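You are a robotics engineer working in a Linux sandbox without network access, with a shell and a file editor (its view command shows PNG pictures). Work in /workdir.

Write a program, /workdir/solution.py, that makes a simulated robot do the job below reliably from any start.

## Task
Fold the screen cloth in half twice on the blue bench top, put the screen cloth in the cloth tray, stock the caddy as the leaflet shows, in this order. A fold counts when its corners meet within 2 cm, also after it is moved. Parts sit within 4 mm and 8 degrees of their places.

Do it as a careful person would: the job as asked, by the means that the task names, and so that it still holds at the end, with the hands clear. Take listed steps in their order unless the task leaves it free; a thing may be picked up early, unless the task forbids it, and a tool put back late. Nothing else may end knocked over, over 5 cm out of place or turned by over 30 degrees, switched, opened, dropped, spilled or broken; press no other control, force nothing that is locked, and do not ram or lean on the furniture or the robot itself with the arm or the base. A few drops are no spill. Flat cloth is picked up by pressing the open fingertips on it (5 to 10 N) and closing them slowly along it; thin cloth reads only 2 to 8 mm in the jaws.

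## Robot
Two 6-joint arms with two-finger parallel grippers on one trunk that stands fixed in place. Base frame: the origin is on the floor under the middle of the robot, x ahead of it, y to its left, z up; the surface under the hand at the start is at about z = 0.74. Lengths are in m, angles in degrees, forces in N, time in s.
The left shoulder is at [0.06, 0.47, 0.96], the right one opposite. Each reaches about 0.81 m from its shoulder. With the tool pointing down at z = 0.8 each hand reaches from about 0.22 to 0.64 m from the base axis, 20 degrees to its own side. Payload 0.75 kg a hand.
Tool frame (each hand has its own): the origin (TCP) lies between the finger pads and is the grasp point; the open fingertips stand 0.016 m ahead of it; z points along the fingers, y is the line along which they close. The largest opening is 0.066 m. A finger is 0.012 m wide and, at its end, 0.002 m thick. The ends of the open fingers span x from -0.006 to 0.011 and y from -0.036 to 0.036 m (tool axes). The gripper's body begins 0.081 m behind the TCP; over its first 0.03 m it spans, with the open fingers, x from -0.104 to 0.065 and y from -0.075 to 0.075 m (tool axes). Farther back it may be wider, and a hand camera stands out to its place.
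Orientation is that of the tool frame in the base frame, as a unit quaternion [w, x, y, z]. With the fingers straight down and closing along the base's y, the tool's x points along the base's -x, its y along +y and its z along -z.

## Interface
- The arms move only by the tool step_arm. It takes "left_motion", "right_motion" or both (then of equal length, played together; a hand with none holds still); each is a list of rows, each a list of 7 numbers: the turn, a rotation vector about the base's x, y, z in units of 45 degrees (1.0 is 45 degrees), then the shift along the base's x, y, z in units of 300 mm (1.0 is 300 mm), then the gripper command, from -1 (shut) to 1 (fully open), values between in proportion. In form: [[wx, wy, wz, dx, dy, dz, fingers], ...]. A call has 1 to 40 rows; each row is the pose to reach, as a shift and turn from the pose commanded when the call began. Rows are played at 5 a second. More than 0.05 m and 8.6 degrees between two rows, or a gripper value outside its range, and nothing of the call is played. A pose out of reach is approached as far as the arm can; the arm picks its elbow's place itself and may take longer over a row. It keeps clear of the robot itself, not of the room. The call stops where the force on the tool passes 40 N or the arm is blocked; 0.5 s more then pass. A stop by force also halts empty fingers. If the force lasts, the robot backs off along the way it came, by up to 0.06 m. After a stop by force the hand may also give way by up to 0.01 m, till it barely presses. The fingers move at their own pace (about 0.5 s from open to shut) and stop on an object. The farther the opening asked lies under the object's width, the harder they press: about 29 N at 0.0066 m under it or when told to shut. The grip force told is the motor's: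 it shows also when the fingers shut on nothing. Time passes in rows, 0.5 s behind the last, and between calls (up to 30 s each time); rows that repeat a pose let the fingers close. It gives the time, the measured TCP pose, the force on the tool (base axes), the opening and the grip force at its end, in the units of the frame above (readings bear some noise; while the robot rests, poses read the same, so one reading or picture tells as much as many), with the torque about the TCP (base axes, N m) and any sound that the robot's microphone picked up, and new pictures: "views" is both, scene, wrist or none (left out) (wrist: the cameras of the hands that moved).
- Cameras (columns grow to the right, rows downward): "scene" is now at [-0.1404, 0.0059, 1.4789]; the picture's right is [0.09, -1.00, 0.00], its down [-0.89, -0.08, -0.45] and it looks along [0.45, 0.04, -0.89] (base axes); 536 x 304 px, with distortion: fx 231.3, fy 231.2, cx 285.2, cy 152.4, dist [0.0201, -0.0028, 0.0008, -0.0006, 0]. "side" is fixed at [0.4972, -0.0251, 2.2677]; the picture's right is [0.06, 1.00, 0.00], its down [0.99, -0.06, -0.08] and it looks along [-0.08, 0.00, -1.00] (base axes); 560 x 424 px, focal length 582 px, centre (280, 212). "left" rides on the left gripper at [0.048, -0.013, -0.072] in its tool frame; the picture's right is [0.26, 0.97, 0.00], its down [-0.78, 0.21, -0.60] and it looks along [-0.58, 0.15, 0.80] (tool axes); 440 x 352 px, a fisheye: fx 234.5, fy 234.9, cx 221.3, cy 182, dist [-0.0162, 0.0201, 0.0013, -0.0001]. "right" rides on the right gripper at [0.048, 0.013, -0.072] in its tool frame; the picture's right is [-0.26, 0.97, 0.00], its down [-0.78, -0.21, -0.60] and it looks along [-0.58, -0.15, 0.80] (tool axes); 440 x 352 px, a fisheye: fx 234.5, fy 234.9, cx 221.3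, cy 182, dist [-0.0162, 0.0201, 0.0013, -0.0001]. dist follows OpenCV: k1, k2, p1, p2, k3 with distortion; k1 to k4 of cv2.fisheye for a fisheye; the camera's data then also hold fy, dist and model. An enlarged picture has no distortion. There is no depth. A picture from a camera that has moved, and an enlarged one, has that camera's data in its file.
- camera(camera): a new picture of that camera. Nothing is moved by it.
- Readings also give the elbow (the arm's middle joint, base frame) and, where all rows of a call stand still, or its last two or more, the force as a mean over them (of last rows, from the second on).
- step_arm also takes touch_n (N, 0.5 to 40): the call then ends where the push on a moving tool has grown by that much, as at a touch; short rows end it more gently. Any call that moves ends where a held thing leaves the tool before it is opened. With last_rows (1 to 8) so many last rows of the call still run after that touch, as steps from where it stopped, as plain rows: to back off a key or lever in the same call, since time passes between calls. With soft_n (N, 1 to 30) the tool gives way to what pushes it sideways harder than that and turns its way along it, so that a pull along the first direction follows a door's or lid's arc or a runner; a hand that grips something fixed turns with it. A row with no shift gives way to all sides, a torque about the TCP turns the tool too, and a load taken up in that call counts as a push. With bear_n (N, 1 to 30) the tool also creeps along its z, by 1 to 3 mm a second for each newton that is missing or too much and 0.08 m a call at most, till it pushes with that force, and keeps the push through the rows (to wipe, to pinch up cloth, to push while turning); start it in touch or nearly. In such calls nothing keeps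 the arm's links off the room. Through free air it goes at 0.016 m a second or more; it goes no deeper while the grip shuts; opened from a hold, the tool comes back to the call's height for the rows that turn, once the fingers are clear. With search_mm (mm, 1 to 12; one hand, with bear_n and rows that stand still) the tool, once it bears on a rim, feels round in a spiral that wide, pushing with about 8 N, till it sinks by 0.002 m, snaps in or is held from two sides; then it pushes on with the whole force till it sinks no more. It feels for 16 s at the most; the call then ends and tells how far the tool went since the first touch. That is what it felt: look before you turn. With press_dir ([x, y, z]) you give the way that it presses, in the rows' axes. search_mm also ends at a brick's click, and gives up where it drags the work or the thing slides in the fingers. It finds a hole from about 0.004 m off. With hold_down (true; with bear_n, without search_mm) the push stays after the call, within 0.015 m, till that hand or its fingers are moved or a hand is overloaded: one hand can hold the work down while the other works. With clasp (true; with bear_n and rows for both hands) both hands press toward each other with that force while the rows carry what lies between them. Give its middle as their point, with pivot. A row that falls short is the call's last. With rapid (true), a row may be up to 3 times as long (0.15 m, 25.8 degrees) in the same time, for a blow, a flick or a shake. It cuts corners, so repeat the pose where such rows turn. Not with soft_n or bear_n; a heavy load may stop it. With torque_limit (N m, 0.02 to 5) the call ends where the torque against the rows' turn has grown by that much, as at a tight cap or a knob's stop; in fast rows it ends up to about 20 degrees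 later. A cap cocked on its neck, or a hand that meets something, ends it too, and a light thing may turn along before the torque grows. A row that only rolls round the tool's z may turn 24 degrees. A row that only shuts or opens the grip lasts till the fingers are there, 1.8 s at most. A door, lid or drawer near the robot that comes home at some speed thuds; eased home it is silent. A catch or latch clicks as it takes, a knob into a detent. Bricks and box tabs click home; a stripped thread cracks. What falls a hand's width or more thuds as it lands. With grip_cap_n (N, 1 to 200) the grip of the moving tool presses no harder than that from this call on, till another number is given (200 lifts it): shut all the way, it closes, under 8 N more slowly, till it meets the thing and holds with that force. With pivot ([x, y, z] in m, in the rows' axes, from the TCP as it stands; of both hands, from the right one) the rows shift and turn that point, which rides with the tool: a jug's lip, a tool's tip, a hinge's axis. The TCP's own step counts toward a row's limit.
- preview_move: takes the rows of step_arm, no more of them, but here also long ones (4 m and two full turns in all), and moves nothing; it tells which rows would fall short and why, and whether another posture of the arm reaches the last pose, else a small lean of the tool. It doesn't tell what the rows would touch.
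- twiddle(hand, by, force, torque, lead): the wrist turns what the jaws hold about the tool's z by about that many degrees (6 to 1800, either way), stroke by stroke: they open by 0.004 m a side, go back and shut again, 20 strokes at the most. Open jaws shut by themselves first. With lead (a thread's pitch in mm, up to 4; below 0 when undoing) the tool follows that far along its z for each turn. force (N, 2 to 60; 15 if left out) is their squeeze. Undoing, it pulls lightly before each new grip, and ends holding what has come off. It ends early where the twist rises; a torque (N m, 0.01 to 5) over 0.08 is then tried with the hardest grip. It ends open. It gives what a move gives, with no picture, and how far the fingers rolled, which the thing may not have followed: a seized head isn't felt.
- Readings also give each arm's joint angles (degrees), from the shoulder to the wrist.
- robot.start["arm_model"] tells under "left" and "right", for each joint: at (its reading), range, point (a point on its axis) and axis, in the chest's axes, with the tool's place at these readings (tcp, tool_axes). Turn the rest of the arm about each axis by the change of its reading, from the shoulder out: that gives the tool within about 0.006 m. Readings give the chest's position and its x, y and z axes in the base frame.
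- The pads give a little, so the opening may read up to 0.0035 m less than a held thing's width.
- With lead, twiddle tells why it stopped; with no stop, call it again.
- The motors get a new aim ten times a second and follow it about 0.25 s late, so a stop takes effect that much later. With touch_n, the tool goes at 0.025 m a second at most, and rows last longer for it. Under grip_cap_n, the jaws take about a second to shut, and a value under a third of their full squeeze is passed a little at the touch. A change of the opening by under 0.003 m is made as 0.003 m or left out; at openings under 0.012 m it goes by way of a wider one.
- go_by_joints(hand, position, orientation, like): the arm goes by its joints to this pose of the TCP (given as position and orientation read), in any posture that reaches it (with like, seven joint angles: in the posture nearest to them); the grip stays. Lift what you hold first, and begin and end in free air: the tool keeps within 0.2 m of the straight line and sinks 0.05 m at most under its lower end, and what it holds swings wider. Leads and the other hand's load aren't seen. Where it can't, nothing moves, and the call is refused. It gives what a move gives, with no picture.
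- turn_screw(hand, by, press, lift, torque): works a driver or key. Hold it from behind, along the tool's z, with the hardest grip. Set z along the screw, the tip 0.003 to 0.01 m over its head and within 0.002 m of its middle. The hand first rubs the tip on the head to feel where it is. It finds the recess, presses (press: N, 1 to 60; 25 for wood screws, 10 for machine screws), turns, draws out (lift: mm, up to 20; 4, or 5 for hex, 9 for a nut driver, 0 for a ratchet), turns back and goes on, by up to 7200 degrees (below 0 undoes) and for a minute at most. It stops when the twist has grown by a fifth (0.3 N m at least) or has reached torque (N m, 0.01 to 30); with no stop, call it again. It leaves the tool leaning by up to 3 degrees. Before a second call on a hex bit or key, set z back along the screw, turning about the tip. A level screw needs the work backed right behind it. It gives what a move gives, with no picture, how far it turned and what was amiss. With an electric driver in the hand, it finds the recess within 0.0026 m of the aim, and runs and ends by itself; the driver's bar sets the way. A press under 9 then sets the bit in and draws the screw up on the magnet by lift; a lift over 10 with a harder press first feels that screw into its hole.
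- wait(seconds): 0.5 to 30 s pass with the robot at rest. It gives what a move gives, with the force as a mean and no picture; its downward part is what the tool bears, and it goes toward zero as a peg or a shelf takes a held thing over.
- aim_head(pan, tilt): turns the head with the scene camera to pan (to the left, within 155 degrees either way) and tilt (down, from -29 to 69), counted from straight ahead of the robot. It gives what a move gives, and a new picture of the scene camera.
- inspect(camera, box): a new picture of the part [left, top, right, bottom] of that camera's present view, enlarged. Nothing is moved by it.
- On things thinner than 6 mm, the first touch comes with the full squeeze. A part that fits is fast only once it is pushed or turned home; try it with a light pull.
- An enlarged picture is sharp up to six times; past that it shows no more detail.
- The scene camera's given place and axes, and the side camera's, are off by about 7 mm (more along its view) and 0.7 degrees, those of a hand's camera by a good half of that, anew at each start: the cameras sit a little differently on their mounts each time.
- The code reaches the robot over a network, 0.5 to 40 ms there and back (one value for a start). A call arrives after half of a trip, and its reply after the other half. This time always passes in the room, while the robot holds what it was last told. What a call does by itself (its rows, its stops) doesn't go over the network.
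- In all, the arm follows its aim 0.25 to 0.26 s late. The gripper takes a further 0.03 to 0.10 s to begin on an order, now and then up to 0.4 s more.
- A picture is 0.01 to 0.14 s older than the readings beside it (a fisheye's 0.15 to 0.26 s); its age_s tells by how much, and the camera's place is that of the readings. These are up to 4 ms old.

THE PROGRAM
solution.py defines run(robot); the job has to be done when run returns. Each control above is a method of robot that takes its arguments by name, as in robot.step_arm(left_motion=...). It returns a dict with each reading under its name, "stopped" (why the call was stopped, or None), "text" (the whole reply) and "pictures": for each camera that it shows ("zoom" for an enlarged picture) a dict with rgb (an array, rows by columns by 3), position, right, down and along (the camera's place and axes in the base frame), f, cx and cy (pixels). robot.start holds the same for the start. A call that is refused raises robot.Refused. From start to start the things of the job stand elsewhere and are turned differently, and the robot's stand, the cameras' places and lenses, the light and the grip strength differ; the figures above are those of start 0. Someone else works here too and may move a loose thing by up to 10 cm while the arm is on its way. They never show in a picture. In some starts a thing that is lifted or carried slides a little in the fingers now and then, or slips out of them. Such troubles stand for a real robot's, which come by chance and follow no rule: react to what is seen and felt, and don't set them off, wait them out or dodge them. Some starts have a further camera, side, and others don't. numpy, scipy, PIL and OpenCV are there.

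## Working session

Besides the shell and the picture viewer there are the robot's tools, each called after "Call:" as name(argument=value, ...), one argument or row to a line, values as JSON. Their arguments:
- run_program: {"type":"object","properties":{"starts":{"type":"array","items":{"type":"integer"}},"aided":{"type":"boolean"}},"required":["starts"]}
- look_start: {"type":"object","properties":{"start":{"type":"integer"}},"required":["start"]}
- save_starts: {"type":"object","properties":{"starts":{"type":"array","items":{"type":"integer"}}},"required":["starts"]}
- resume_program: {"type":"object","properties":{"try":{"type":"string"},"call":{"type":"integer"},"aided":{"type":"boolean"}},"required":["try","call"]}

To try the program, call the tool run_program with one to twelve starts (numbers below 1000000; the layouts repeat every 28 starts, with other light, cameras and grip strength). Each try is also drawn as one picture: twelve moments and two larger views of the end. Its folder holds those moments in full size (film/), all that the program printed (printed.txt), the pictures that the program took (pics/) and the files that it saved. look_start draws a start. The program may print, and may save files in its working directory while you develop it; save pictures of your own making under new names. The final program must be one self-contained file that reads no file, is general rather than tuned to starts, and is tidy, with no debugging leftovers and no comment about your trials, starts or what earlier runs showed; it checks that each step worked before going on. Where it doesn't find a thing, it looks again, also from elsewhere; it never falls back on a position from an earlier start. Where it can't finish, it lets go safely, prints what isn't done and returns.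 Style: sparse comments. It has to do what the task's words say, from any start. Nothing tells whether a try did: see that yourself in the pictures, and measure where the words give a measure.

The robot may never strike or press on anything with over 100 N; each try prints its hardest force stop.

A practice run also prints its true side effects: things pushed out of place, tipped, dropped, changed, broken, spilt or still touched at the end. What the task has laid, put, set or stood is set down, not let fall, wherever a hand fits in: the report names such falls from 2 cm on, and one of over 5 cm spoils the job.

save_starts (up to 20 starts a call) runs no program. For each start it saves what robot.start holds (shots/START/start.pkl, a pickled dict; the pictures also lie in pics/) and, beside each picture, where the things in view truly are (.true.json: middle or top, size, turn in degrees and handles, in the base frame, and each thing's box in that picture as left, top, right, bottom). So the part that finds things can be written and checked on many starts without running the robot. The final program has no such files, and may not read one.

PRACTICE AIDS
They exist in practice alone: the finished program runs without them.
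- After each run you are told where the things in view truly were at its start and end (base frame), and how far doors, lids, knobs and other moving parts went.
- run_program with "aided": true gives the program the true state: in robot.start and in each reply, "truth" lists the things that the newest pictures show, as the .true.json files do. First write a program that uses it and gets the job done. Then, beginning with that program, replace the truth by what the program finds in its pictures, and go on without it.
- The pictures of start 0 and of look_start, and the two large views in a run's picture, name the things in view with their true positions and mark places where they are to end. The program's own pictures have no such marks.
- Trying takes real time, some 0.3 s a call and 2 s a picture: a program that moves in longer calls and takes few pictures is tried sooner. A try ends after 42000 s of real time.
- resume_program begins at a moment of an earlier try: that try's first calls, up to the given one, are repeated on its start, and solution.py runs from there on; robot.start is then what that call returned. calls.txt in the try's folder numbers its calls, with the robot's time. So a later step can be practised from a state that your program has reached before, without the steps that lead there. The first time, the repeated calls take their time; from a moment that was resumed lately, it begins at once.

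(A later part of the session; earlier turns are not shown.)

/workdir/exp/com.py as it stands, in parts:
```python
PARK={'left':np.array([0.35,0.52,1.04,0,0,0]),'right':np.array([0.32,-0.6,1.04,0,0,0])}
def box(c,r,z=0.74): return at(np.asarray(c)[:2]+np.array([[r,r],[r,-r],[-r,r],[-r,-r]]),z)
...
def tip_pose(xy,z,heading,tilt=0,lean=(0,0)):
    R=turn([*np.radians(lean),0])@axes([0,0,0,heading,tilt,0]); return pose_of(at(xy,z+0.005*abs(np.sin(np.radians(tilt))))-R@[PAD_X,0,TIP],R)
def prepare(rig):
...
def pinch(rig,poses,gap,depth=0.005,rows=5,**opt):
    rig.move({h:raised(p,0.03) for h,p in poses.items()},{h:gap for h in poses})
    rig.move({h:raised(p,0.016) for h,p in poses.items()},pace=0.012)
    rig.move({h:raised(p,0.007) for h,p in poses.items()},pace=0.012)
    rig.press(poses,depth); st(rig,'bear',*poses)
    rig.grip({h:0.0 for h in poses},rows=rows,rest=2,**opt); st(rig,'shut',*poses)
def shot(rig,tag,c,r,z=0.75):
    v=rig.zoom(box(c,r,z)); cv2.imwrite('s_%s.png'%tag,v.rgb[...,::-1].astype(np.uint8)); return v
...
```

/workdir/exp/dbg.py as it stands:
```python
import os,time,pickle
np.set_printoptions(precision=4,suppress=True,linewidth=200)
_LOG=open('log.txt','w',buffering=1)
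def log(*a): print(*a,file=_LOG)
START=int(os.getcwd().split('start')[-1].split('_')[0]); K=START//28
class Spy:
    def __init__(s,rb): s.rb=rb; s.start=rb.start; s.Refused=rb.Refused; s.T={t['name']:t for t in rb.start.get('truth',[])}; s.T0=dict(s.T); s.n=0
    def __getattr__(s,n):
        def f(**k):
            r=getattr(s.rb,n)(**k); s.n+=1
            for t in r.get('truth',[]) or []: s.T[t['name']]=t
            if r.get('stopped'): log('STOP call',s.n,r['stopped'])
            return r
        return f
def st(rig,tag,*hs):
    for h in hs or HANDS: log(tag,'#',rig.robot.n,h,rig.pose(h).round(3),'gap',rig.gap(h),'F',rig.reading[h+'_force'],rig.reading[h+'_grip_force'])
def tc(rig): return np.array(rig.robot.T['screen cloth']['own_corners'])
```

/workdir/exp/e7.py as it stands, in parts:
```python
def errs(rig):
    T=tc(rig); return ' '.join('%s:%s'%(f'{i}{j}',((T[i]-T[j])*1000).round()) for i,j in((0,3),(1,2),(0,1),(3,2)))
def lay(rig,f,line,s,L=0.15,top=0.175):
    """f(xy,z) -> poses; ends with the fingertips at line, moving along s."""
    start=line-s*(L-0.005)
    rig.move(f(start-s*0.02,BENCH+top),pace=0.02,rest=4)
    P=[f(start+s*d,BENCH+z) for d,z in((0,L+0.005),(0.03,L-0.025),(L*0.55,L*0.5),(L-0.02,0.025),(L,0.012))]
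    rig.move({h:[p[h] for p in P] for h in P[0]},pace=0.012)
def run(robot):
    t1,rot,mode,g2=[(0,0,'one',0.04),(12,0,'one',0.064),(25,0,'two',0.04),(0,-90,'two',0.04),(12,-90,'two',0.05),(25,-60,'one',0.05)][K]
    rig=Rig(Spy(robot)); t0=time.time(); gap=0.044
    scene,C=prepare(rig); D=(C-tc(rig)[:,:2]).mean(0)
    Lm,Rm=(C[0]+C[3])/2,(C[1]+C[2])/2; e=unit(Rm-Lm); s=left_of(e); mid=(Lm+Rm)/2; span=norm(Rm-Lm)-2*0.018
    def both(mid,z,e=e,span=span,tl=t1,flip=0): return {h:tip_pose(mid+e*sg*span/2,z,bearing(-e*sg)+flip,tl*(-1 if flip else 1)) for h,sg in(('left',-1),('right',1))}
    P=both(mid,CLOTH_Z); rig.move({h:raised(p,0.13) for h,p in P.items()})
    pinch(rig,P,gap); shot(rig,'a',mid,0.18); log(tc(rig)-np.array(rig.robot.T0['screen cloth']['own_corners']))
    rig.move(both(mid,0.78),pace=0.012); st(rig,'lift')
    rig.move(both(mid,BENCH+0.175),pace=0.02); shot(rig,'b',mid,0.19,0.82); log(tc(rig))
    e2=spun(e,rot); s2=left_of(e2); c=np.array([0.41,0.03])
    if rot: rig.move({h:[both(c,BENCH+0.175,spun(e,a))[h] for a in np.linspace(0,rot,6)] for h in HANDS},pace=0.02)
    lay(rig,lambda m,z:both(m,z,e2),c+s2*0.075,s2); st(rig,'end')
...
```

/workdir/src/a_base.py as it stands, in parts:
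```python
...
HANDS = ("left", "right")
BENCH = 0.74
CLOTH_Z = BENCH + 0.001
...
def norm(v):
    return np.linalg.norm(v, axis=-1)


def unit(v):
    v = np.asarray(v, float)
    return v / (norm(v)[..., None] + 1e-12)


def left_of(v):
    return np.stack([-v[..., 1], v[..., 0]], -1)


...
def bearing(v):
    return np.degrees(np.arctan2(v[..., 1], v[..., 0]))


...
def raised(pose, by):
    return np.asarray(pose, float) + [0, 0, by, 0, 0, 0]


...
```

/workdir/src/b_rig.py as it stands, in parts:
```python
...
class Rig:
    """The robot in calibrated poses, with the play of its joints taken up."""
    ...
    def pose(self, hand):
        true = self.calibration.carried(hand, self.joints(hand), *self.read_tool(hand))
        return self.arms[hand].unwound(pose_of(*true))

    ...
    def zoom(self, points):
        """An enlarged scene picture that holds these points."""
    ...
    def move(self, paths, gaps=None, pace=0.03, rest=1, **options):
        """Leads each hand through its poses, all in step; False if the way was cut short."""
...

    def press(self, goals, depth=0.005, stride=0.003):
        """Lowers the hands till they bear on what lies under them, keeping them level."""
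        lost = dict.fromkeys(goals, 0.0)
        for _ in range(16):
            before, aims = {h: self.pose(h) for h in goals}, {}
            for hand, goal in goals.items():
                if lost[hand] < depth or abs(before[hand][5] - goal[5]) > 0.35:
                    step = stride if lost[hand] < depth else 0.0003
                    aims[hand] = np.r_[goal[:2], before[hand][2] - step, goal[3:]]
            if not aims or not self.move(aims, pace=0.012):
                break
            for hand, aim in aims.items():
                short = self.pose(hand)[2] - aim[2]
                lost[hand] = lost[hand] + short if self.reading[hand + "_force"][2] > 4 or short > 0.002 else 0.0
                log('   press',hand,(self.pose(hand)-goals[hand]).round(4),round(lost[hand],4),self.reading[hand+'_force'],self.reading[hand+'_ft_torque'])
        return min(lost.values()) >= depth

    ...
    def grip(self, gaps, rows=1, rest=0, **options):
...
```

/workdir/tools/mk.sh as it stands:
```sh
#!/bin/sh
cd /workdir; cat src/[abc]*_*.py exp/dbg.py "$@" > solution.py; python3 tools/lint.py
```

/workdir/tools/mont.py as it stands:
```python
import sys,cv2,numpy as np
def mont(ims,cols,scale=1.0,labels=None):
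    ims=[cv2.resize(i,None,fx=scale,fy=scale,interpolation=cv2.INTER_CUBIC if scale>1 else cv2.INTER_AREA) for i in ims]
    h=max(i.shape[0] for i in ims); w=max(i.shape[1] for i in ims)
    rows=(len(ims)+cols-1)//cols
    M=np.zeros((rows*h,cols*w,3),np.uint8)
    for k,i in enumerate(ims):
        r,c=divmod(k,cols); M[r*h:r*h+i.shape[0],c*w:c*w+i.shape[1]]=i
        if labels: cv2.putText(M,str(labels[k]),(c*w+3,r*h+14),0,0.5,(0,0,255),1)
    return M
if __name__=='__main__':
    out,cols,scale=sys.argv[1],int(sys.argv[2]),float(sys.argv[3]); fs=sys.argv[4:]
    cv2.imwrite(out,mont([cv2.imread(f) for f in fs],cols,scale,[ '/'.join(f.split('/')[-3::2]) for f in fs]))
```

```bash
cd /workdir && cat runs/014_*/log.txt | cut -c1-520
```

```text
(135, 20, 20, 1, 1) [np.float64(0.005), np.float64(0.043)] every row is in reach
{'stopped': None, 'every row is in reach': '', 'pictures': {}}
(135, 10, 10, 1, 1) [np.float64(0.004), np.float64(0.044)] every row is in reach
(160, 20, 20, 1, 1) [np.float64(0.004), np.float64(0.129)] every row is in reach
(160, 0, 0, 0, 0) [np.float64(0.108), np.float64(0.121)] left hand would fall short: row 18, 19, 20 (row 18: the arm would meet the other arm; short by 0.003 m and 0.0 degrees; another posture of the arm reaches the last pose)
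right hand would fall short: row 9, 10, 11, 12, 13, 14, 15, 16, 17, 18, 19, 20, 21, 22, 23, 24, 25, 26, 27 (row 9: the arm is stretched; short by 0.007 m and 6.0 degrees; no clear posture reaches the last pose from here; it does with the tool turned 
(180, 20, 20, 1, 1) [np.float64(0.045), np.float64(0.194)] right hand would fall short: row 2, 3 (row 2: the arm is stretched; short by 0.007 m and 8.0 degrees; no clear posture reaches the last pose from here; it does with the tool turned by [10.0, -11.0, -3.0] degrees about the base axes)
(90, 0, 0, 1, 1) [np.float64(0.004), np.float64(0.005)] every row is in reach
{'stopped': None, 'every row is in reach': '', 'pictures': {}}
(90, 10, 10, 1, 1) [np.float64(0.004), np.float64(0.015)] every row is in reach
(90, 20, 20, 1, 1) [np.float64(0.001), np.float64(0.001)] every row is in reach
(90, 30, 30, 1, 1) [np.float64(0.001), np.float64(0.002)] every row is in reach
(90, 0, 30, 1, 1) [np.float64(0.002), np.float64(0.002)] every row is in reach
(90, 0, 45, 1, 1) [np.float64(0.001), np.float64(0.002)] every row is in reach
(90, 45, 0, 1, 1) [np.float64(0.002), np.float64(0.002)] every row is in reach
(90, 20, 20, 0, 0) [np.float64(0.003), np.float64(0.009)] every row is in reach
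{'stopped': None, 'every row is in reach': '', 'pictures': {}}
(90, 30, 30, 0, 0) [np.float64(0.001), np.float64(0.003)] every row is in reach
(90, 20, 20, 0, 1) [np.float64(0.002), np.float64(0.005)] every row is in reach
(90, 20, 20, 1, 0) [np.float64(0.004), np.float64(0.005)] every row is in reach
(90, 0, 0, 0, 0) [np.float64(0.004), np.float64(0.011)] left hand would fall short: row 17 (row 17: the arm would meet the other arm; short by 0.005 m and 0.0 degrees; another posture of the arm reaches the last pose)
(45, 20, 20, 1, 1) [np.float64(0.006), np.float64(0.004)] every row is in reach
{'stopped': None, 'every row is in reach': '', 'pictures': {}}
(45, 30, 30, 1, 1) [np.float64(0.012), np.float64(0.006)] every row is in reach
(0, 0, 0, 0, 0) [np.float64(0.079), np.float64(0.012)] left hand would fall short: row 17 (row 17: the arm would meet the other arm; short by 0.003 m and 0.0 degrees; another posture of the arm reaches the last pose)
(0, 20, 20, 1, 1) [np.float64(0.136), np.float64(0.019)] every row is in reach
(0, 30, 30, 1, 1) [np.float64(0.155), np.float64(0.001)] every row is in reach
(0, 20, 20, 0, 0) [np.float64(0.137), np.float64(0.133)] left hand would fall short: row 9, 10, 11, 12, 13, 14, 15, 16, 17, 18, 19, 20, 21, 22, 23, 24, 25, 26, 27 (row 9: the arm is stretched; short by 0.004 m and 6.0 degrees; no clear posture reaches the last pose from here; it does with the tool turned by [1.0, -30.0, 2.0] degrees about the base axes)
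```

```bash
cd /workdir
python3 - <<'EOF'
s=open('src/b_rig.py').read()
s=s.replace('''                log('   press',hand,(self.pose(hand)-goals[hand]).round(4),round(lost[hand],4),self.reading[hand+'_force'],self.reading[hand+'_ft_torque'])\n''','')
open('src/b_rig.py','w').write(s)
s=open('exp/com.py').read()
s=s.replace('''    rig.grip({h:0.0 for h in poses},rows=rows,rest=2,**opt); st(rig,'shut',*poses)''','''    for i in range(3):
        if not rig.grip({h:0.0 for h in poses},rows=rows,rest=2,grip_cap_n=20)['stopped']: break
        rows=1; rig.press(poses,depth)
    st(rig,'shut',*poses)''').replace('depth=0.005','depth=0.004')
s+='''
def errs(rig):
    T=tc(rig); return ' '.join('%s:%s'%(f'{i}{j}',((T[i]-T[j])*1000).round()) for i,j in((0,3),(1,2),(0,1),(3,2)))
def lay(rig,f,line,s,L=0.15,top=0.175):
    start=line-s*(L-0.005)
    rig.move(f(start-s*0.02,BENCH+top),pace=0.02,rest=4)
    P=[f(start+s*d,BENCH+z) for d,z in((0,L+0.005),(0.03,L-0.025),(L*0.55,L*0.5),(L-0.02,0.025),(L,0.012))]
    rig.move({h:[p[h] for p in P] for h in P[0]},pace=0.012)
def fold1(rig,C,gap=0.05,c=None,back=True):
    Lm,Rm=(C[0]+C[3])/2,(C[1]+C[2])/2; e=unit(Rm-Lm); s=left_of(e); mid=(Lm+Rm)/2; span=norm(Rm-Lm)-2*0.018
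    def both(mid,z): return {h:tip_pose(mid+e*sg*span/2,z,bearing(-e*sg)) for h,sg in(('left',-1),('right',1))}
    P=both(mid,CLOTH_Z); rig.move({h:raised(p,0.13) for h,p in P.items()})
    pinch(rig,P,gap,rows=6)
    rig.move(both(mid,BENCH+0.175),pace=0.015); st(rig,'lift')
    d=-s if back else s
    lay(rig,both,c+d*0.075,d)
    rig.grip({h:gap for h in HANDS},rows=3,grip_cap_n=200)
    rig.move({h:raised(rig.pose(h),0.14) for h in HANDS})
    shot(rig,'c',c,0.17); print('fold1',errs(rig))
'''
open('exp/com.py','w').write(s)
EOF
cat > exp/e10.py <<'EOF'
def run(robot):
    rng=np.random.default_rng(START)
    rig=Rig(Spy(robot)); t0=time.time()
    scene,C=prepare(rig); D=(C-tc(rig)[:,:2]).mean(0)
    fold1(rig,C,c=np.array([0.40,0.02]),back=False)
    for it in range(6):
        gap=rng.choice([0.05,0.064,0.064]); depth=rng.choice([0.002,0.005]); rows=int(rng.choice([1,8])); tl=rng.choice([0,0,20,35]); sk=rng.choice([0,0,-30]); ins=rng.choice([0.016,0.026])
        T=tc(rig); Q=T[:,:2]+D; A,B=(Q[0]+Q[3])/2,(Q[1]+Q[2])/2; u=unit(B-A); v=left_of(u)
        edge=max(((Q[0]+Q[1])/2,(Q[3]+Q[2])/2),key=lambda p:p@v)
        pt=edge+v*(ins+gap/2*abs(np.sin(np.radians(sk))))
        f=lambda z:{'left':tip_pose(pt,z,bearing(v)+sk,tl)}
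        rig.move({'right':PARK['right'],'left':f(0.85)['left']},pace=0.04)
        pinch(rig,f(CLOTH_Z+0.002),gap,depth,rows); g1=rig.gap('left'); fz=rig.reading['left_force'][2]; ro=rig.pose('left')[5]
        rig.move(f(0.80),pace=0.012); g2=rig.gap('left'); shot(rig,'l%d'%it,pt,0.17); T1=tc(rig); mv=((T1-T)[:,:2]@u*1000).round()
        log('R gap',gap,'d',depth,'rows',rows,'tl',tl,'sk',sk,'ins',ins,'Fz',fz,'roll %.1f'%ro,'g',g1,g2,'mv',mv[[0,1]],mv[[3,2]],'len',round(norm(B-A),3),'e',(norm(Q[0]-Q[3])*1000).round(),(norm(Q[1]-Q[2])*1000).round())
        rig.move(f(CLOTH_Z+0.008),pace=0.012); rig.grip({'left':gap},rows=3,grip_cap_n=200)
        rig.move(f(0.85)); rig.zoom(box(pt,0.17)); Q=tc(rig)[:,:2]+D
        a=min(Q[0],Q[3],key=lambda p:-p@u)+u*0.02+v*0.03; b=min(Q[1],Q[2],key=lambda p:p@u)-u*0.02+v*0.03
        need=(0.30-min((Q[1]-Q[0])@u,(Q[2]-Q[3])@u))/2+0.008
        g=lambda k,z:{'left':tip_pose(a-u*k,z,bearing(u)),'right':tip_pose(b+u*k,z,bearing(-u))}
        rig.move(g(0,0.85),{h:0.025 for h in HANDS}); rig.move(g(0,0.752),pace=0.015); rig.press(g(0,CLOTH_Z),0.002)
        rig.move(g(need,CLOTH_Z-0.001),pace=0.008); rig.move(g(need,0.85)); shot(rig,'f%d'%it,pt,0.17)
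    print(time.time()-t0)
EOF
tools/mk.sh exp/com.py exp/e10.py
```

```text
(no output)
```

Call:
run_program(
  starts=[22,50,78,106,134,162],
  aided=true,
)

```text
start 22: the program ran to its end; ended at 272 s after 181 calls; force stops 2, the hardest at 40 N; side effects: none; picture: runs/015_start22/film.png
truly, at the start (base frame, m): screen cloth middle [0.412, 0.011, 0.741], its own corners [[0.261, 0.159, 0.741], [0.263, -0.139, 0.741], [0.562, -0.132, 0.742], [0.558, 0.157, 0.741]], 99% lying open; blue bench top top [0.585, -0.025, 0.74], turned -90.0 degrees; cloth tray inside top [0.435, 0.31, 0.744], turned -90.0 degrees; cleaning caddy middle [0.577, -0.285, 0.754], turned -97.0 degrees; solvent bottle middle [0.511, -0.472, 0.793], turned 170.0 degrees; screen spray middle [0.366, -0.189, 0.794], turned -3.0 degrees; finger cot tube middle [0.316, -0.332, 0.775], turned 171.0 degrees; air blower middle [0.382, -0.337, 0.794], turned 148.0 degrees; swab tube middle [0.463, -0.348, 0.783], turned 85.0 degrees; lens brush middle [0.312, -0.475, 0.78], turned 7.0 degrees; inspection torch middle [0.297, -0.263, 0.782], turned -175.0 degrees; sticker tub middle [0.367, -0.267, 0.769], turned 161.0 degrees; cloth tray middle [0.435, 0.31, 0.752], turned -90.0 degrees
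truly, at the end (base frame, m): screen cloth middle [0.384, 0.037, 0.759], its own corners [[0.292, 0.045, 0.745], [0.327, 0.053, 0.795], [0.278, -0.015, 0.741], [0.306, 0.077, 0.742]], 28% lying open; blue bench top top [0.585, -0.025, 0.74], turned -90.0 degrees; cloth tray inside top [0.437, 0.324, 0.744], turned -94.0 degrees; cleaning caddy middle [0.577, -0.285, 0.754], turned -97.0 degrees; solvent bottle middle [0.511, -0.472, 0.793], turned 170.0 degrees; screen spray middle [0.366, -0.189, 0.794], turned -3.0 degrees; finger cot tube middle [0.316, -0.332, 0.775], turned 171.0 degrees; air blower middle [0.382, -0.337, 0.794], turned 148.0 degrees; swab tube middle [0.463, -0.348, 0.783], turned 85.0 degrees; lens brush middle [0.312, -0.475, 0.78], turned 7.0 degrees; inspection torch middle [0.297, -0.263, 0.782], turned -175.0 degrees; sticker tub middle [0.367, -0.267, 0.769], turned 161.0 degrees; cloth tray middle [0.437, 0.324, 0.752], turned -94.0 degrees
fold1 03:[-10.   2.   1.] 12:[-9.  3.  2.] 01:[ 15. 296.  -1.] 32:[ 16. 297.   0.]
429.79655027389526

start 50: the program ran to its end; ended at 258 s after 166 calls; force stops 4, the hardest at 40 N; side effects: none; picture: runs/015_start50/film.png
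truly, at the start (base frame, m): screen cloth middle [0.412, 0.011, 0.741], its own corners [[0.261, 0.159, 0.741], [0.263, -0.139, 0.741], [0.562, -0.132, 0.742], [0.558, 0.157, 0.741]], 99% lying open; blue bench top top [0.585, -0.025, 0.74], turned -90.0 degrees; cloth tray inside top [0.435, 0.31, 0.744], turned -90.0 degrees; cleaning caddy middle [0.577, -0.285, 0.754], turned -97.0 degrees; solvent bottle middle [0.511, -0.472, 0.793], turned 170.0 degrees; screen spray middle [0.366, -0.189, 0.794], turned -3.0 degrees; finger cot tube middle [0.316, -0.332, 0.775], turned 171.0 degrees; air blower middle [0.382, -0.337, 0.794], turned 148.0 degrees; swab tube middle [0.463, -0.348, 0.783], turned 85.0 degrees; lens brush middle [0.312, -0.475, 0.78], turned 7.0 degrees; inspection torch middle [0.297, -0.263, 0.782], turned -175.0 degrees; sticker tub middle [0.367, -0.267, 0.769], turned 161.0 degrees; cloth tray middle [0.435, 0.31, 0.752], turned -90.0 degrees; leaflet middle [0.811, -0.232, 0.873], turned -87.0 degrees
truly, at the end (base frame, m): screen cloth middle [0.368, 0.03, 0.755], its own corners [[0.271, 0.025, 0.759], [0.293, 0.024, 0.746], [0.286, -0.006, 0.741], [0.287, 0.058, 0.743]], 28% lying open; blue bench top top [0.585, -0.025, 0.74], turned -90.0 degrees; cloth tray inside top [0.435, 0.31, 0.744], turned -90.0 degrees; cleaning caddy middle [0.577, -0.285, 0.754], turned -97.0 degrees; solvent bottle middle [0.511, -0.472, 0.793], turned 170.0 degrees; screen spray middle [0.366, -0.189, 0.794], turned -3.0 degrees; finger cot tube middle [0.316, -0.332, 0.775], turned 171.0 degrees; air blower middle [0.382, -0.337, 0.794], turned 148.0 degrees; swab tube middle [0.463, -0.348, 0.783], turned 85.0 degrees; lens brush middle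 [0.312, -0.475, 0.78], turned 7.0 degrees; inspection torch middle [0.297, -0.263, 0.782], turned -175.0 degrees; sticker tub middle [0.367, -0.267, 0.769], turned 161.0 degrees; cloth tray middle [0.435, 0.31, 0.752], turned -90.0 degrees
fold1 03:[-7.  3.  1.] 12:[-8.  2.  2.] 01:[  2. 298.  -1.] 32:[  1. 297.   0.]
396.8672614097595

start 78: the program ran to its end; ended at 259 s after 161 calls; force stops 2, the hardest at 40 N; side effects: none; picture: runs/015_start78/film.png
truly, at the start (base frame, m): screen cloth middle [0.412, 0.011, 0.741], its own corners [[0.261, 0.159, 0.741], [0.263, -0.139, 0.741], [0.562, -0.132, 0.742], [0.558, 0.157, 0.741]], 99% lying open; blue bench top top [0.585, -0.025, 0.74], turned -90.0 degrees; cloth tray inside top [0.435, 0.31, 0.744], turned -90.0 degrees; cleaning caddy middle [0.577, -0.285, 0.754], turned -97.0 degrees; solvent bottle middle [0.511, -0.472, 0.793], turned 170.0 degrees; screen spray middle [0.366, -0.189, 0.794], turned -3.0 degrees; finger cot tube middle [0.316, -0.332, 0.775], turned 171.0 degrees; air blower middle [0.382, -0.337, 0.794], turned 148.0 degrees; swab tube middle [0.463, -0.348, 0.783], turned 85.0 degrees; lens brush middle [0.312, -0.475, 0.78], turned 7.0 degrees; inspection torch middle [0.297, -0.263, 0.782], turned -175.0 degrees; sticker tub middle [0.367, -0.267, 0.769], turned 161.0 degrees; cloth tray middle [0.435, 0.31, 0.752], turned -90.0 degrees
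truly, at the end (base frame, m): screen cloth middle [0.382, 0.021, 0.754], its own corners [[0.303, -0.012, 0.743], [0.323, 0.015, 0.742], [0.284, 0.001, 0.741], [0.297, 0.073, 0.742]], 28% lying open; blue bench top top [0.585, -0.025, 0.74], turned -90.0 degrees; cloth tray inside top [0.435, 0.31, 0.744], turned -90.0 degrees; cleaning caddy middle [0.577, -0.285, 0.754], turned -97.0 degrees; solvent bottle middle [0.511, -0.472, 0.793], turned 170.0 degrees; screen spray middle [0.366, -0.189, 0.794], turned -3.0 degrees; finger cot tube middle [0.316, -0.332, 0.775], turned 171.0 degrees; air blower middle [0.382, -0.337, 0.794], turned 148.0 degrees; swab tube middle [0.463, -0.348, 0.783], turned 85.0 degrees; lens brush middle [0.312, -0.475, 0.78], turned 7.0 degrees; inspection torch middle [0.297, -0.263, 0.782], turned -175.0 degrees; sticker tub middle [0.367, -0.267, 0.769], turned 161.0 degrees; cloth tray middle [0.435, 0.31, 0.752], turned -90.0 degrees
fold1 03:[-15.   1.  -1.] 12:[-8. -1.  1.] 01:[  1. 298.  -1.] 32:[  8. 296.   1.]
460.86144971847534

start 106: the program ran to its end; ended at 257 s after 165 calls; force stops 2, the hardest at 40 N; side effects: none; picture: runs/015_start106/film.png
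truly, at the start (base frame, m): screen cloth middle [0.412, 0.011, 0.741], its own corners [[0.261, 0.159, 0.741], [0.263, -0.139, 0.741], [0.562, -0.132, 0.742], [0.558, 0.157, 0.741]], 99% lying open; blue bench top top [0.585, -0.025, 0.74], turned -90.0 degrees; cloth tray inside top [0.435, 0.31, 0.744], turned -90.0 degrees; cleaning caddy middle [0.577, -0.285, 0.754], turned -97.0 degrees; solvent bottle middle [0.511, -0.472, 0.793], turned 170.0 degrees; screen spray middle [0.366, -0.189, 0.794], turned -3.0 degrees; finger cot tube middle [0.316, -0.332, 0.775], turned 171.0 degrees; air blower middle [0.382, -0.336, 0.794], turned 148.0 degrees; swab tube middle [0.463, -0.348, 0.783], turned 85.0 degrees; lens brush middle [0.313, -0.475, 0.78], turned 7.0 degrees; inspection torch middle [0.297, -0.263, 0.782], turned -175.0 degrees; sticker tub middle [0.367, -0.267, 0.769], turned 161.0 degrees; cloth tray middle [0.435, 0.31, 0.752], turned -90.0 degrees
truly, at the end (base frame, m): screen cloth middle [0.358, 0.007, 0.754], its own corners [[0.263, 0.009, 0.743], [0.315, 0.012, 0.745], [0.274, 0.013, 0.745], [0.287, 0.021, 0.745]], 22% lying open; blue bench top top [0.585, -0.025, 0.74], turned -90.0 degrees; cloth tray inside top [0.435, 0.31, 0.744], turned -90.0 degrees; cleaning caddy middle [0.577, -0.285, 0.754], turned -97.0 degrees; solvent bottle middle [0.511, -0.472, 0.793], turned 170.0 degrees; screen spray middle [0.366, -0.189, 0.794], turned -3.0 degrees; finger cot tube middle [0.316, -0.332, 0.775], turned 171.0 degrees; air blower middle [0.382, -0.336, 0.794], turned 148.0 degrees; swab tube middle [0.463, -0.348, 0.783], turned 85.0 degrees; lens brush middle [0.313, -0.475, 0.78], turned 7.0 degrees; inspection torch middle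 [0.297, -0.263, 0.782], turned -175.0 degrees; sticker tub middle [0.367, -0.267, 0.769], turned 161.0 degrees; cloth tray middle [0.435, 0.31, 0.752], turned -90.0 degrees
fold1 03:[-9.  3.  1.] 12:[-8. -1.  2.] 01:[ -3. 298.  -1.] 32:[ -2. 294.   0.]
462.2627446651459

start 134: the program ran to its end; ended at 247 s after 151 calls; force stops 2, the hardest at 40 N; side effects: none; picture: runs/015_start134/film.png
truly, at the start (base frame, m): screen cloth middle [0.412, 0.011, 0.741], its own corners [[0.261, 0.159, 0.741], [0.263, -0.139, 0.741], [0.562, -0.132, 0.742], [0.558, 0.157, 0.741]], 99% lying open; blue bench top top [0.585, -0.025, 0.74], turned -90.0 degrees; cloth tray inside top [0.435, 0.31, 0.744], turned -90.0 degrees; cleaning caddy middle [0.577, -0.285, 0.754], turned -97.0 degrees; solvent bottle middle [0.511, -0.472, 0.793], turned 170.0 degrees; screen spray middle [0.366, -0.189, 0.794], turned -3.0 degrees; finger cot tube middle [0.316, -0.332, 0.775], turned 171.0 degrees; air blower middle [0.382, -0.336, 0.794], turned 148.0 degrees; swab tube middle [0.463, -0.348, 0.783], turned 85.0 degrees; lens brush middle [0.313, -0.475, 0.78], turned 7.0 degrees; inspection torch middle [0.297, -0.263, 0.782], turned -175.0 degrees; sticker tub middle [0.367, -0.267, 0.769], turned 161.0 degrees; cloth tray middle [0.435, 0.31, 0.752], turned -90.0 degrees
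truly, at the end (base frame, m): screen cloth middle [0.392, 0.049, 0.755], its own corners [[0.287, 0.047, 0.743], [0.334, 0.052, 0.771], [0.306, -0.016, 0.741], [0.319, 0.1, 0.742]], 29% lying open; blue bench top top [0.585, -0.025, 0.74], turned -90.0 degrees; cloth tray inside top [0.435, 0.31, 0.744], turned -90.0 degrees; cleaning caddy middle [0.577, -0.285, 0.754], turned -97.0 degrees; solvent bottle middle [0.511, -0.472, 0.793], turned 170.0 degrees; screen spray middle [0.366, -0.189, 0.794], turned -3.0 degrees; finger cot tube middle [0.316, -0.332, 0.775], turned 171.0 degrees; air blower middle [0.382, -0.336, 0.794], turned 148.0 degrees; swab tube middle [0.463, -0.348, 0.783], turned 85.0 degrees; lens brush middle [0.313, -0.475, 0.78], turned 7.0 degrees; inspection torch middle [0.297, -0.263, 0.782], turned -175.0 degrees; sticker tub middle [0.367, -0.267, 0.769], turned 161.0 degrees; cloth tray middle [0.435, 0.31, 0.752], turned -90.0 degrees; leaflet middle [0.811, -0.232, 0.873], turned -87.0 degrees
fold1 03:[-13.   2.   0.] 12:[-1. -1.  1.] 01:[-11. 299.  -1.] 32:[  1. 296.   0.]
419.14879512786865

start 162: the program ran to its end; ended at 263 s after 163 calls; force stops 4, the hardest at 40 N; side effects: none; picture: runs/015_start162/film.png
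truly, at the start (base frame, m): screen cloth middle [0.412, 0.011, 0.741], its own corners [[0.261, 0.159, 0.741], [0.263, -0.139, 0.741], [0.562, -0.132, 0.742], [0.558, 0.157, 0.741]], 99% lying open; blue bench top top [0.585, -0.025, 0.74], turned -90.0 degrees; cloth tray inside top [0.435, 0.31, 0.744], turned -90.0 degrees; cleaning caddy middle [0.577, -0.285, 0.754], turned -97.0 degrees; solvent bottle middle [0.511, -0.472, 0.793], turned 170.0 degrees; screen spray middle [0.366, -0.189, 0.794], turned -3.0 degrees; finger cot tube middle [0.316, -0.332, 0.775], turned 171.0 degrees; air blower middle [0.382, -0.337, 0.794], turned 148.0 degrees; swab tube middle [0.463, -0.348, 0.783], turned 85.0 degrees; lens brush middle [0.312, -0.475, 0.78], turned 7.0 degrees; inspection torch middle [0.297, -0.263, 0.782], turned -175.0 degrees; sticker tub middle [0.367, -0.267, 0.769], turned 161.0 degrees; cloth tray middle [0.435, 0.31, 0.752], turned -90.0 degrees
truly, at the end (base frame, m): screen cloth middle [0.369, -0.015, 0.758], its own corners [[0.308, -0.031, 0.748], [0.321, -0.035, 0.755], [0.294, -0.044, 0.741], [0.296, -0.032, 0.744]], 20% lying open; blue bench top top [0.585, -0.025, 0.74], turned -90.0 degrees; cloth tray inside top [0.435, 0.31, 0.744], turned -90.0 degrees; cleaning caddy middle [0.577, -0.285, 0.754], turned -97.0 degrees; solvent bottle middle [0.511, -0.472, 0.793], turned 170.0 degrees; screen spray middle [0.366, -0.189, 0.794], turned -2.0 degrees; finger cot tube middle [0.316, -0.332, 0.775], turned 171.0 degrees; air blower middle [0.382, -0.337, 0.794], turned 148.0 degrees; swab tube middle [0.463, -0.348, 0.783], turned 85.0 degrees; lens brush middle [0.312, -0.475, 0.78], turned 7.0 degrees; inspection torch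 middle [0.297, -0.263, 0.782], turned -175.0 degrees; sticker tub middle [0.367, -0.267, 0.769], turned 161.0 degrees; cloth tray middle [0.435, 0.31, 0.752], turned -90.0 degrees
fold1 03:[-2.  3. -1.] 12:[-3.  1.  0.] 01:[  0. 299.   0.] 32:[ -1. 297.   1.]
448.8333029747009
```

```bash
cd /workdir && grep "^R " runs/015_*/log.txt | sed 's/runs.015_start//; s/.log.txt:R//; s/  */ /g' | cut -c1-150; grep -h STOP runs/015_*/log.txt | cut -c1-100;  python3 tools/mont.py v/a.png 6 0.6 runs/015_start{22,50,78,106,134,162}/s_l{0,1,2,3,4,5}.png
```

```text
106 gap 0.064 d 0.005 rows 1 tl 0 sk 0 ins 0.016 Fz 14.1 roll 0.4 g 0.0081 0.0041 mv [ 39. -61.] [ 34. -21.] len 0.296 e 9.0 8.0
106 gap 0.064 d 0.002 rows 1 tl 35 sk 0 ins 0.016 Fz 12.0 roll 0.7 g 0.0041 0.004 mv [ 22. -70.] [ 30. -40.] len 0.198 e 19.0 48.0
106 gap 0.05 d 0.002 rows 1 tl 0 sk -30 ins 0.016 Fz 11.6 roll -0.4 g 0.0077 0.0041 mv [ 21. -30.] [ 31. -42.] len 0.118 e 13.0 51.0
106 gap 0.064 d 0.002 rows 8 tl 20 sk 0 ins 0.016 Fz 13.0 roll -0.5 g 0.0031 0.0029 mv [ 5. -28.] [ 4. -61.] len 0.053 e 17.0 39.0
106 gap 0.05 d 0.005 rows 1 tl 0 sk 0 ins 0.016 Fz 22.7 roll -0.3 g 0.0085 0.0043 mv [-5. -5.] [7. 5.] len 0.005 e 22.0 25.0
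106 gap 0.064 d 0.002 rows 8 tl 20 sk 0 ins 0.016 Fz 19.8 roll -0.5 g 0.0047 0.004 mv [ -2. -18.] [-11. -1.] len 0.007 e 24.0 28.0
134 gap 0.064 d 0.005 rows 1 tl 20 sk 0 ins 0.026 Fz 8.9 roll 0.1 g 0.0022 0.0022 mv [ 36. -37.] [ 4. -4.] len 0.298 e 13.0 1.0
134 gap 0.064 d 0.005 rows 8 tl 0 sk 0 ins 0.026 Fz 19.6 roll -0.5 g 0.0023 0.0023 mv [ 32. -48.] [ 8. -3.] len 0.274 e 46.0 42.0
134 gap 0.064 d 0.005 rows 8 tl 20 sk 0 ins 0.016 Fz 16.3 roll -0.5 g 0.011 0.0103 mv [ 34. -56.] [ 10. -21.] len 0.223 e 72.0 84.0
134 gap 0.064 d 0.002 rows 1 tl 20 sk -30 ins 0.016 Fz 8.0 roll -0.4 g 0.0041 0.0041 mv [ 36. -38.] [ 1. -37.] len 0.17 e 84.0 110.0
134 gap 0.05 d 0.002 rows 8 tl 0 sk 0 ins 0.026 Fz 7.0 roll -0.1 g 0.0067 0.0061 mv [ 10. -15.] [ 27. -24.] len 0.124 e 106.0 99.0
134 gap 0.064 d 0.002 rows 1 tl 0 sk 0 ins 0.016 Fz 16.1 roll -0.8 g 0.0034 0.0032 mv [-13. -15.] [ 10. -28.] len 0.08 e 95.0 78.0
162 gap 0.064 d 0.002 rows 8 tl 0 sk 0 ins 0.026 Fz 11.8 roll -0.4 g 0.0032 0.0032 mv [ 43. -65.] [ 21. -55.] len 0.298 e 4.0 3.0
162 gap 0.064 d 0.005 rows 8 tl 0 sk -30 ins 0.026 Fz 18.6 roll -0.4 g 0.0055 0.0048 mv [ 36. -63.] [ 17. -51.] len 0.213 e 28.0 11.0
162 gap 0.064 d 0.002 rows 1 tl 0 sk 0 ins 0.026 Fz 8.2 roll -0.3 g 0.0023 0.0023 mv [ 50. -45.] [ 51. -22.] len 0.127 e 33.0 12.0
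162 gap 0.064 d 0.005 rows 8 tl 0 sk 0 ins 0.026 Fz 12.9 roll -0.9 g 0.0038 0.0038 mv [ 19. -28.] [ 32. -36.] len 0.061 e 31.0 18.0
162 gap 0.05 d 0.002 rows 8 tl 35 sk 0 ins 0.016 Fz 7.3 roll -0.4 g 0.0061 0.0055 mv [ 1. 21.] [16. 8.] len 0.008 e 25.0 24.0
162 gap 0.064 d 0.002 rows 1 tl 0 sk 0 ins 0.016 Fz 16.3 roll 0.1 g 0.0059 0.0055 mv [18. -7.] [19. 19.] len 0.01 e 20.0 35.0
22 gap 0.064 d 0.002 rows 8 tl 0 sk -30 ins 0.016 Fz 7.2 roll -0.7 g 0.0022 0.0022 mv [ 27. -60.] [ 1. -7.] len 0.297 e 10.0 9.0
22 gap 0.05 d 0.005 rows 1 tl 0 sk 0 ins 0.026 Fz 17.6 roll -0.8 g 0.0028 0.0028 mv [ 48. -55.] [ 5. -4.] len 0.261 e 35.0 63.0
22 gap 0.05 d 0.005 rows 1 tl 35 sk 0 ins 0.016 Fz 14.0 roll -0.7 g 0.0042 0.0036 mv [ 21. -47.] [-1. -7.] len 0.208 e 79.0 113.0
22 gap 0.05 d 0.005 rows 1 tl 20 sk 0 ins 0.016 Fz 5.3 roll 0.1 g 0.0076 0.0031 mv [ 28. -10.] [-4. -8.] len 0.175 e 110.0 138.0
22 gap 0.064 d 0.002 rows 8 tl 0 sk 0 ins 0.016 Fz 5.0 roll 0.3 g 0.0045 0.0045 mv [ 30. -17.] [ 55. -22.] len 0.161 e 136.0 127.0
22 gap 0.064 d 0.005 rows 1 tl 0 sk 0 ins 0.016 Fz 18.4 roll -0.0 g 0.0031 0.0028 mv [38. 7.] [ 53. -55.] len 0.104 e 95.0 111.0
50 gap 0.064 d 0.005 rows 8 tl 35 sk -30 ins 0.026 Fz 11.6 roll 0.2 g 0.0022 0.0022 mv [ 39. -51.] [ 0. -15.] len 0.298 e 8.0 8.0
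50 gap 0.05 d 0.005 rows 8 tl 0 sk 0 ins 0.026 Fz 9.1 roll 0.1 g 0.0034 0.0034 mv [ 50. -57.] [ 12. -31.] len 0.242 e 65.0 44.0
50 gap 0.064 d 0.002 rows 8 tl 20 sk 0 ins 0.016 Fz 13.4 roll 0.0 g 0.0024 0.0024 mv [ 31. -55.] [ 5. -28.] len 0.168 e 92.0 62.0
50 gap 0.064 d 0.002 rows 8 tl 35 sk 0 ins 0.016 Fz 13.7 roll 0.8 g 0.004 0.0038 mv [ -3. -19.] [ -5. -34.] len 0.109 e 107.0 81.0
50 gap 0.05 d 0.002 rows 8 tl 0 sk -30 ins 0.016 Fz 10.7 roll 0.2 g 0.005 0.0048 mv [-32. -28.] [ 40. -13.] len 0.089 e 105.0 53.0
50 gap 0.05 d 0.005 rows 8 tl 20 sk 0 ins 0.026 Fz 10.6 roll 0.8 g 0.0042 0.0032 mv [15. -8.] [28. -5.] len 0.064 e 47.0 51.0
78 gap 0.064 d 0.002 rows 1 tl 35 sk 0 ins 0.026 Fz 13.6 roll 0.2 g 0.0029 0.0021 mv [ 55. -63.] [ 2. -6.] len 0.297 e 15.0 8.0
78 gap 0.05 d 0.005 rows 1 tl 0 sk 0 ins 0.026 Fz 13.9 roll 0.1 g 0.0027 0.0025 mv [ 4. -32.] [ -7. -10.] len 0.231 e 80.0 64.0
78 gap 0.064 d 0.002 rows 1 tl 0 sk 0 ins 0.026 Fz 13.6 roll -0.3 g 0.0048 0.0031 mv [ 51. -44.] [ 10. -38.] len 0.211 e 94.0 84.0
78 gap 0.064 d 0.005 rows 1 tl 35 sk -30 ins 0.016 Fz 9.9 roll 0.7 g 0.0049 0.0048 mv [ 7. -40.] [ 15. -36.] len 0.144 e 119.0 77.0
78 gap 0.064 d 0.005 rows 1 tl 20 sk 0 ins 0.026 Fz 14.1 roll -0.8 g 0.0111 0.009 mv [-13. -28.] [ 27. -60.] len 0.087 e 107.0 68.0
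78 gap 0.05 d 0.002 rows 1 tl 35 sk 0 ins 0.016 Fz 21.8 roll 0.2 g 0.0083 0.0073 mv [-20. 7.] [29. 17.] len 0.027 e 101.0 40.0
STOP call 18 stopped in row 5 (right hand): the held thing left the tool; the commanded pose is now 
STOP call 46 stopped in row 21 (right hand): the force on the tool passed its limit at 40 N (the rea
STOP call 71 stopped in row 2 (left hand): the arm was blocked (hand on the other arm); the commande
STOP call 72 stopped in row 1 (left hand): the arm was blocked (hand on the other arm); the commande
STOP call 89 stopped in row 1 (left hand): the arm was blocked (arm near the other arm); the command
STOP call 122 stopped in row 1 (left hand): the arm was blocked (arm near the other arm); the comman
STOP call 144 stopped in row 2 (right hand): the force on the tool passed its limit at 40 N (the rea
STOP call 162 stopped in row 2 (left hand): the arm was blocked (hand on the other arm); the command
STOP call 163 stopped in row 4 (left hand): the arm was blocked (hand on the other arm); the command
STOP call 40 stopped in row 20 (right hand): the force on the tool passed its limit at 40 N (the rea
STOP call 42 stopped in row 3 (left hand): the arm was blocked (hand on the other arm); the commande
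STOP call 61 stopped in row 1 (left hand): the arm was blocked (hand on the other arm); the commande
STOP call 81 stopped in row 2 (left hand): the arm was blocked (hand on the other arm); the commande
STOP call 104 stopped in row 3 (right hand): the force on the tool passed its limit at 40 N (the rea
STOP call 130 stopped in row 3 (left hand): the arm was blocked (hand on the other arm); the command
STOP call 148 stopped in row 1 (left hand): the arm was blocked (arm near the other arm); the comman
STOP call 36 stopped in row 21 (right hand): the force on the tool passed its limit at 40 N (the rea
STOP call 37 stopped in row 9 (right hand): the force on the tool passed its limit at 40 N (the read
STOP call 38 stopped in row 3 (left hand): the arm was blocked (hand on the other arm); the commande
STOP call 56 stopped in row 2 (left hand): the arm was blocked (hand on the other arm); the commande
STOP call 123 stopped in row 1 (left hand): the arm was blocked (arm near the other arm); the comman
STOP call 142 stopped in row 1 (left hand): the arm was blocked (hand on the other arm); the command
STOP call 158 stopped in row 17 (left hand): the force on the tool passed its limit at 40 N (the rea
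STOP call 160 stopped in row 2 (left hand): the force on the tool passed its limit at 40 N (the read
STOP call 38 stopped in row 21 (right hand): the force on the tool passed its limit at 40 N (the rea
STOP call 39 stopped in row 9 (right hand): the force on the tool passed its limit at 40 N (the read
STOP call 41 stopped in row 1 (left hand): the arm was blocked (hand on the other arm); the commande
STOP call 59 stopped in row 4 (left hand): the arm was blocked (hand on the other arm); the commande
STOP call 61 stopped in row 1 (left hand): the arm was blocked (hand on the other arm); the commande
STOP call 84 stopped in row 1 (left hand): the arm was blocked (hand on the other arm); the commande
STOP call 106 stopped in row 2 (left hand): the arm was blocked (hand on the other arm); the command
STOP call 115 stopped in row 3 (left hand): the held thing left the tool; the commanded pose is now 
STOP call 40 stopped in row 21 (right hand): the force on the tool passed its limit at 40 N (the rea
STOP call 41 stopped in row 7 (right hand): the force on the tool passed its limit at 40 N (the read
STOP call 42 stopped in row 5 (right hand): the force on the tool passed its limit at 40 N (the read
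STOP call 62 stopped in row 1 (left hand): the arm was blocked (hand on the other arm); the commande
STOP call 64 stopped in row 2 (left hand): the arm was blocked (hand on the other arm); the commande
STOP call 88 stopped in row 1 (left hand): the arm was blocked (arm near the other arm); the command
STOP call 110 stopped in row 1 (left hand): the arm was blocked (hand on the other arm); the command
STOP call 139 stopped in row 2 (right hand): the force on the tool passed its limit at 40 N (the rea
STOP call 161 stopped in row 18 (left hand): the arm was blocked (arm near the other arm); the comma
STOP call 163 stopped in row 1 (left hand): the arm was blocked (hand on the other arm); the command
STOP call 16 stopped in row 1 (left hand): the held thing left the tool; the commanded pose is now t
STOP call 46 stopped in row 20 (left hand): the force on the tool passed its limit at 40 N (the read
STOP call 47 stopped in row 6 (right hand): the force on the tool passed its limit at 40 N (the read
STOP call 50 stopped in row 2 (left hand): the arm was blocked (hand on the other arm); the commande
STOP call 73 stopped in row 2 (left hand): the arm was blocked (hand on the other arm); the commande
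STOP call 121 stopped in row 1 (left hand): the arm was blocked (hand on the other arm); the command
STOP call 140 stopped in row 1 (left hand): the arm was blocked (arm near the other arm); the comman
STOP call 156 stopped in row 18 (left hand): the arm was blocked (arm near the other arm); the comma
STOP call 158 stopped in row 1 (left hand): the arm was blocked (hand on the other arm); the command
```

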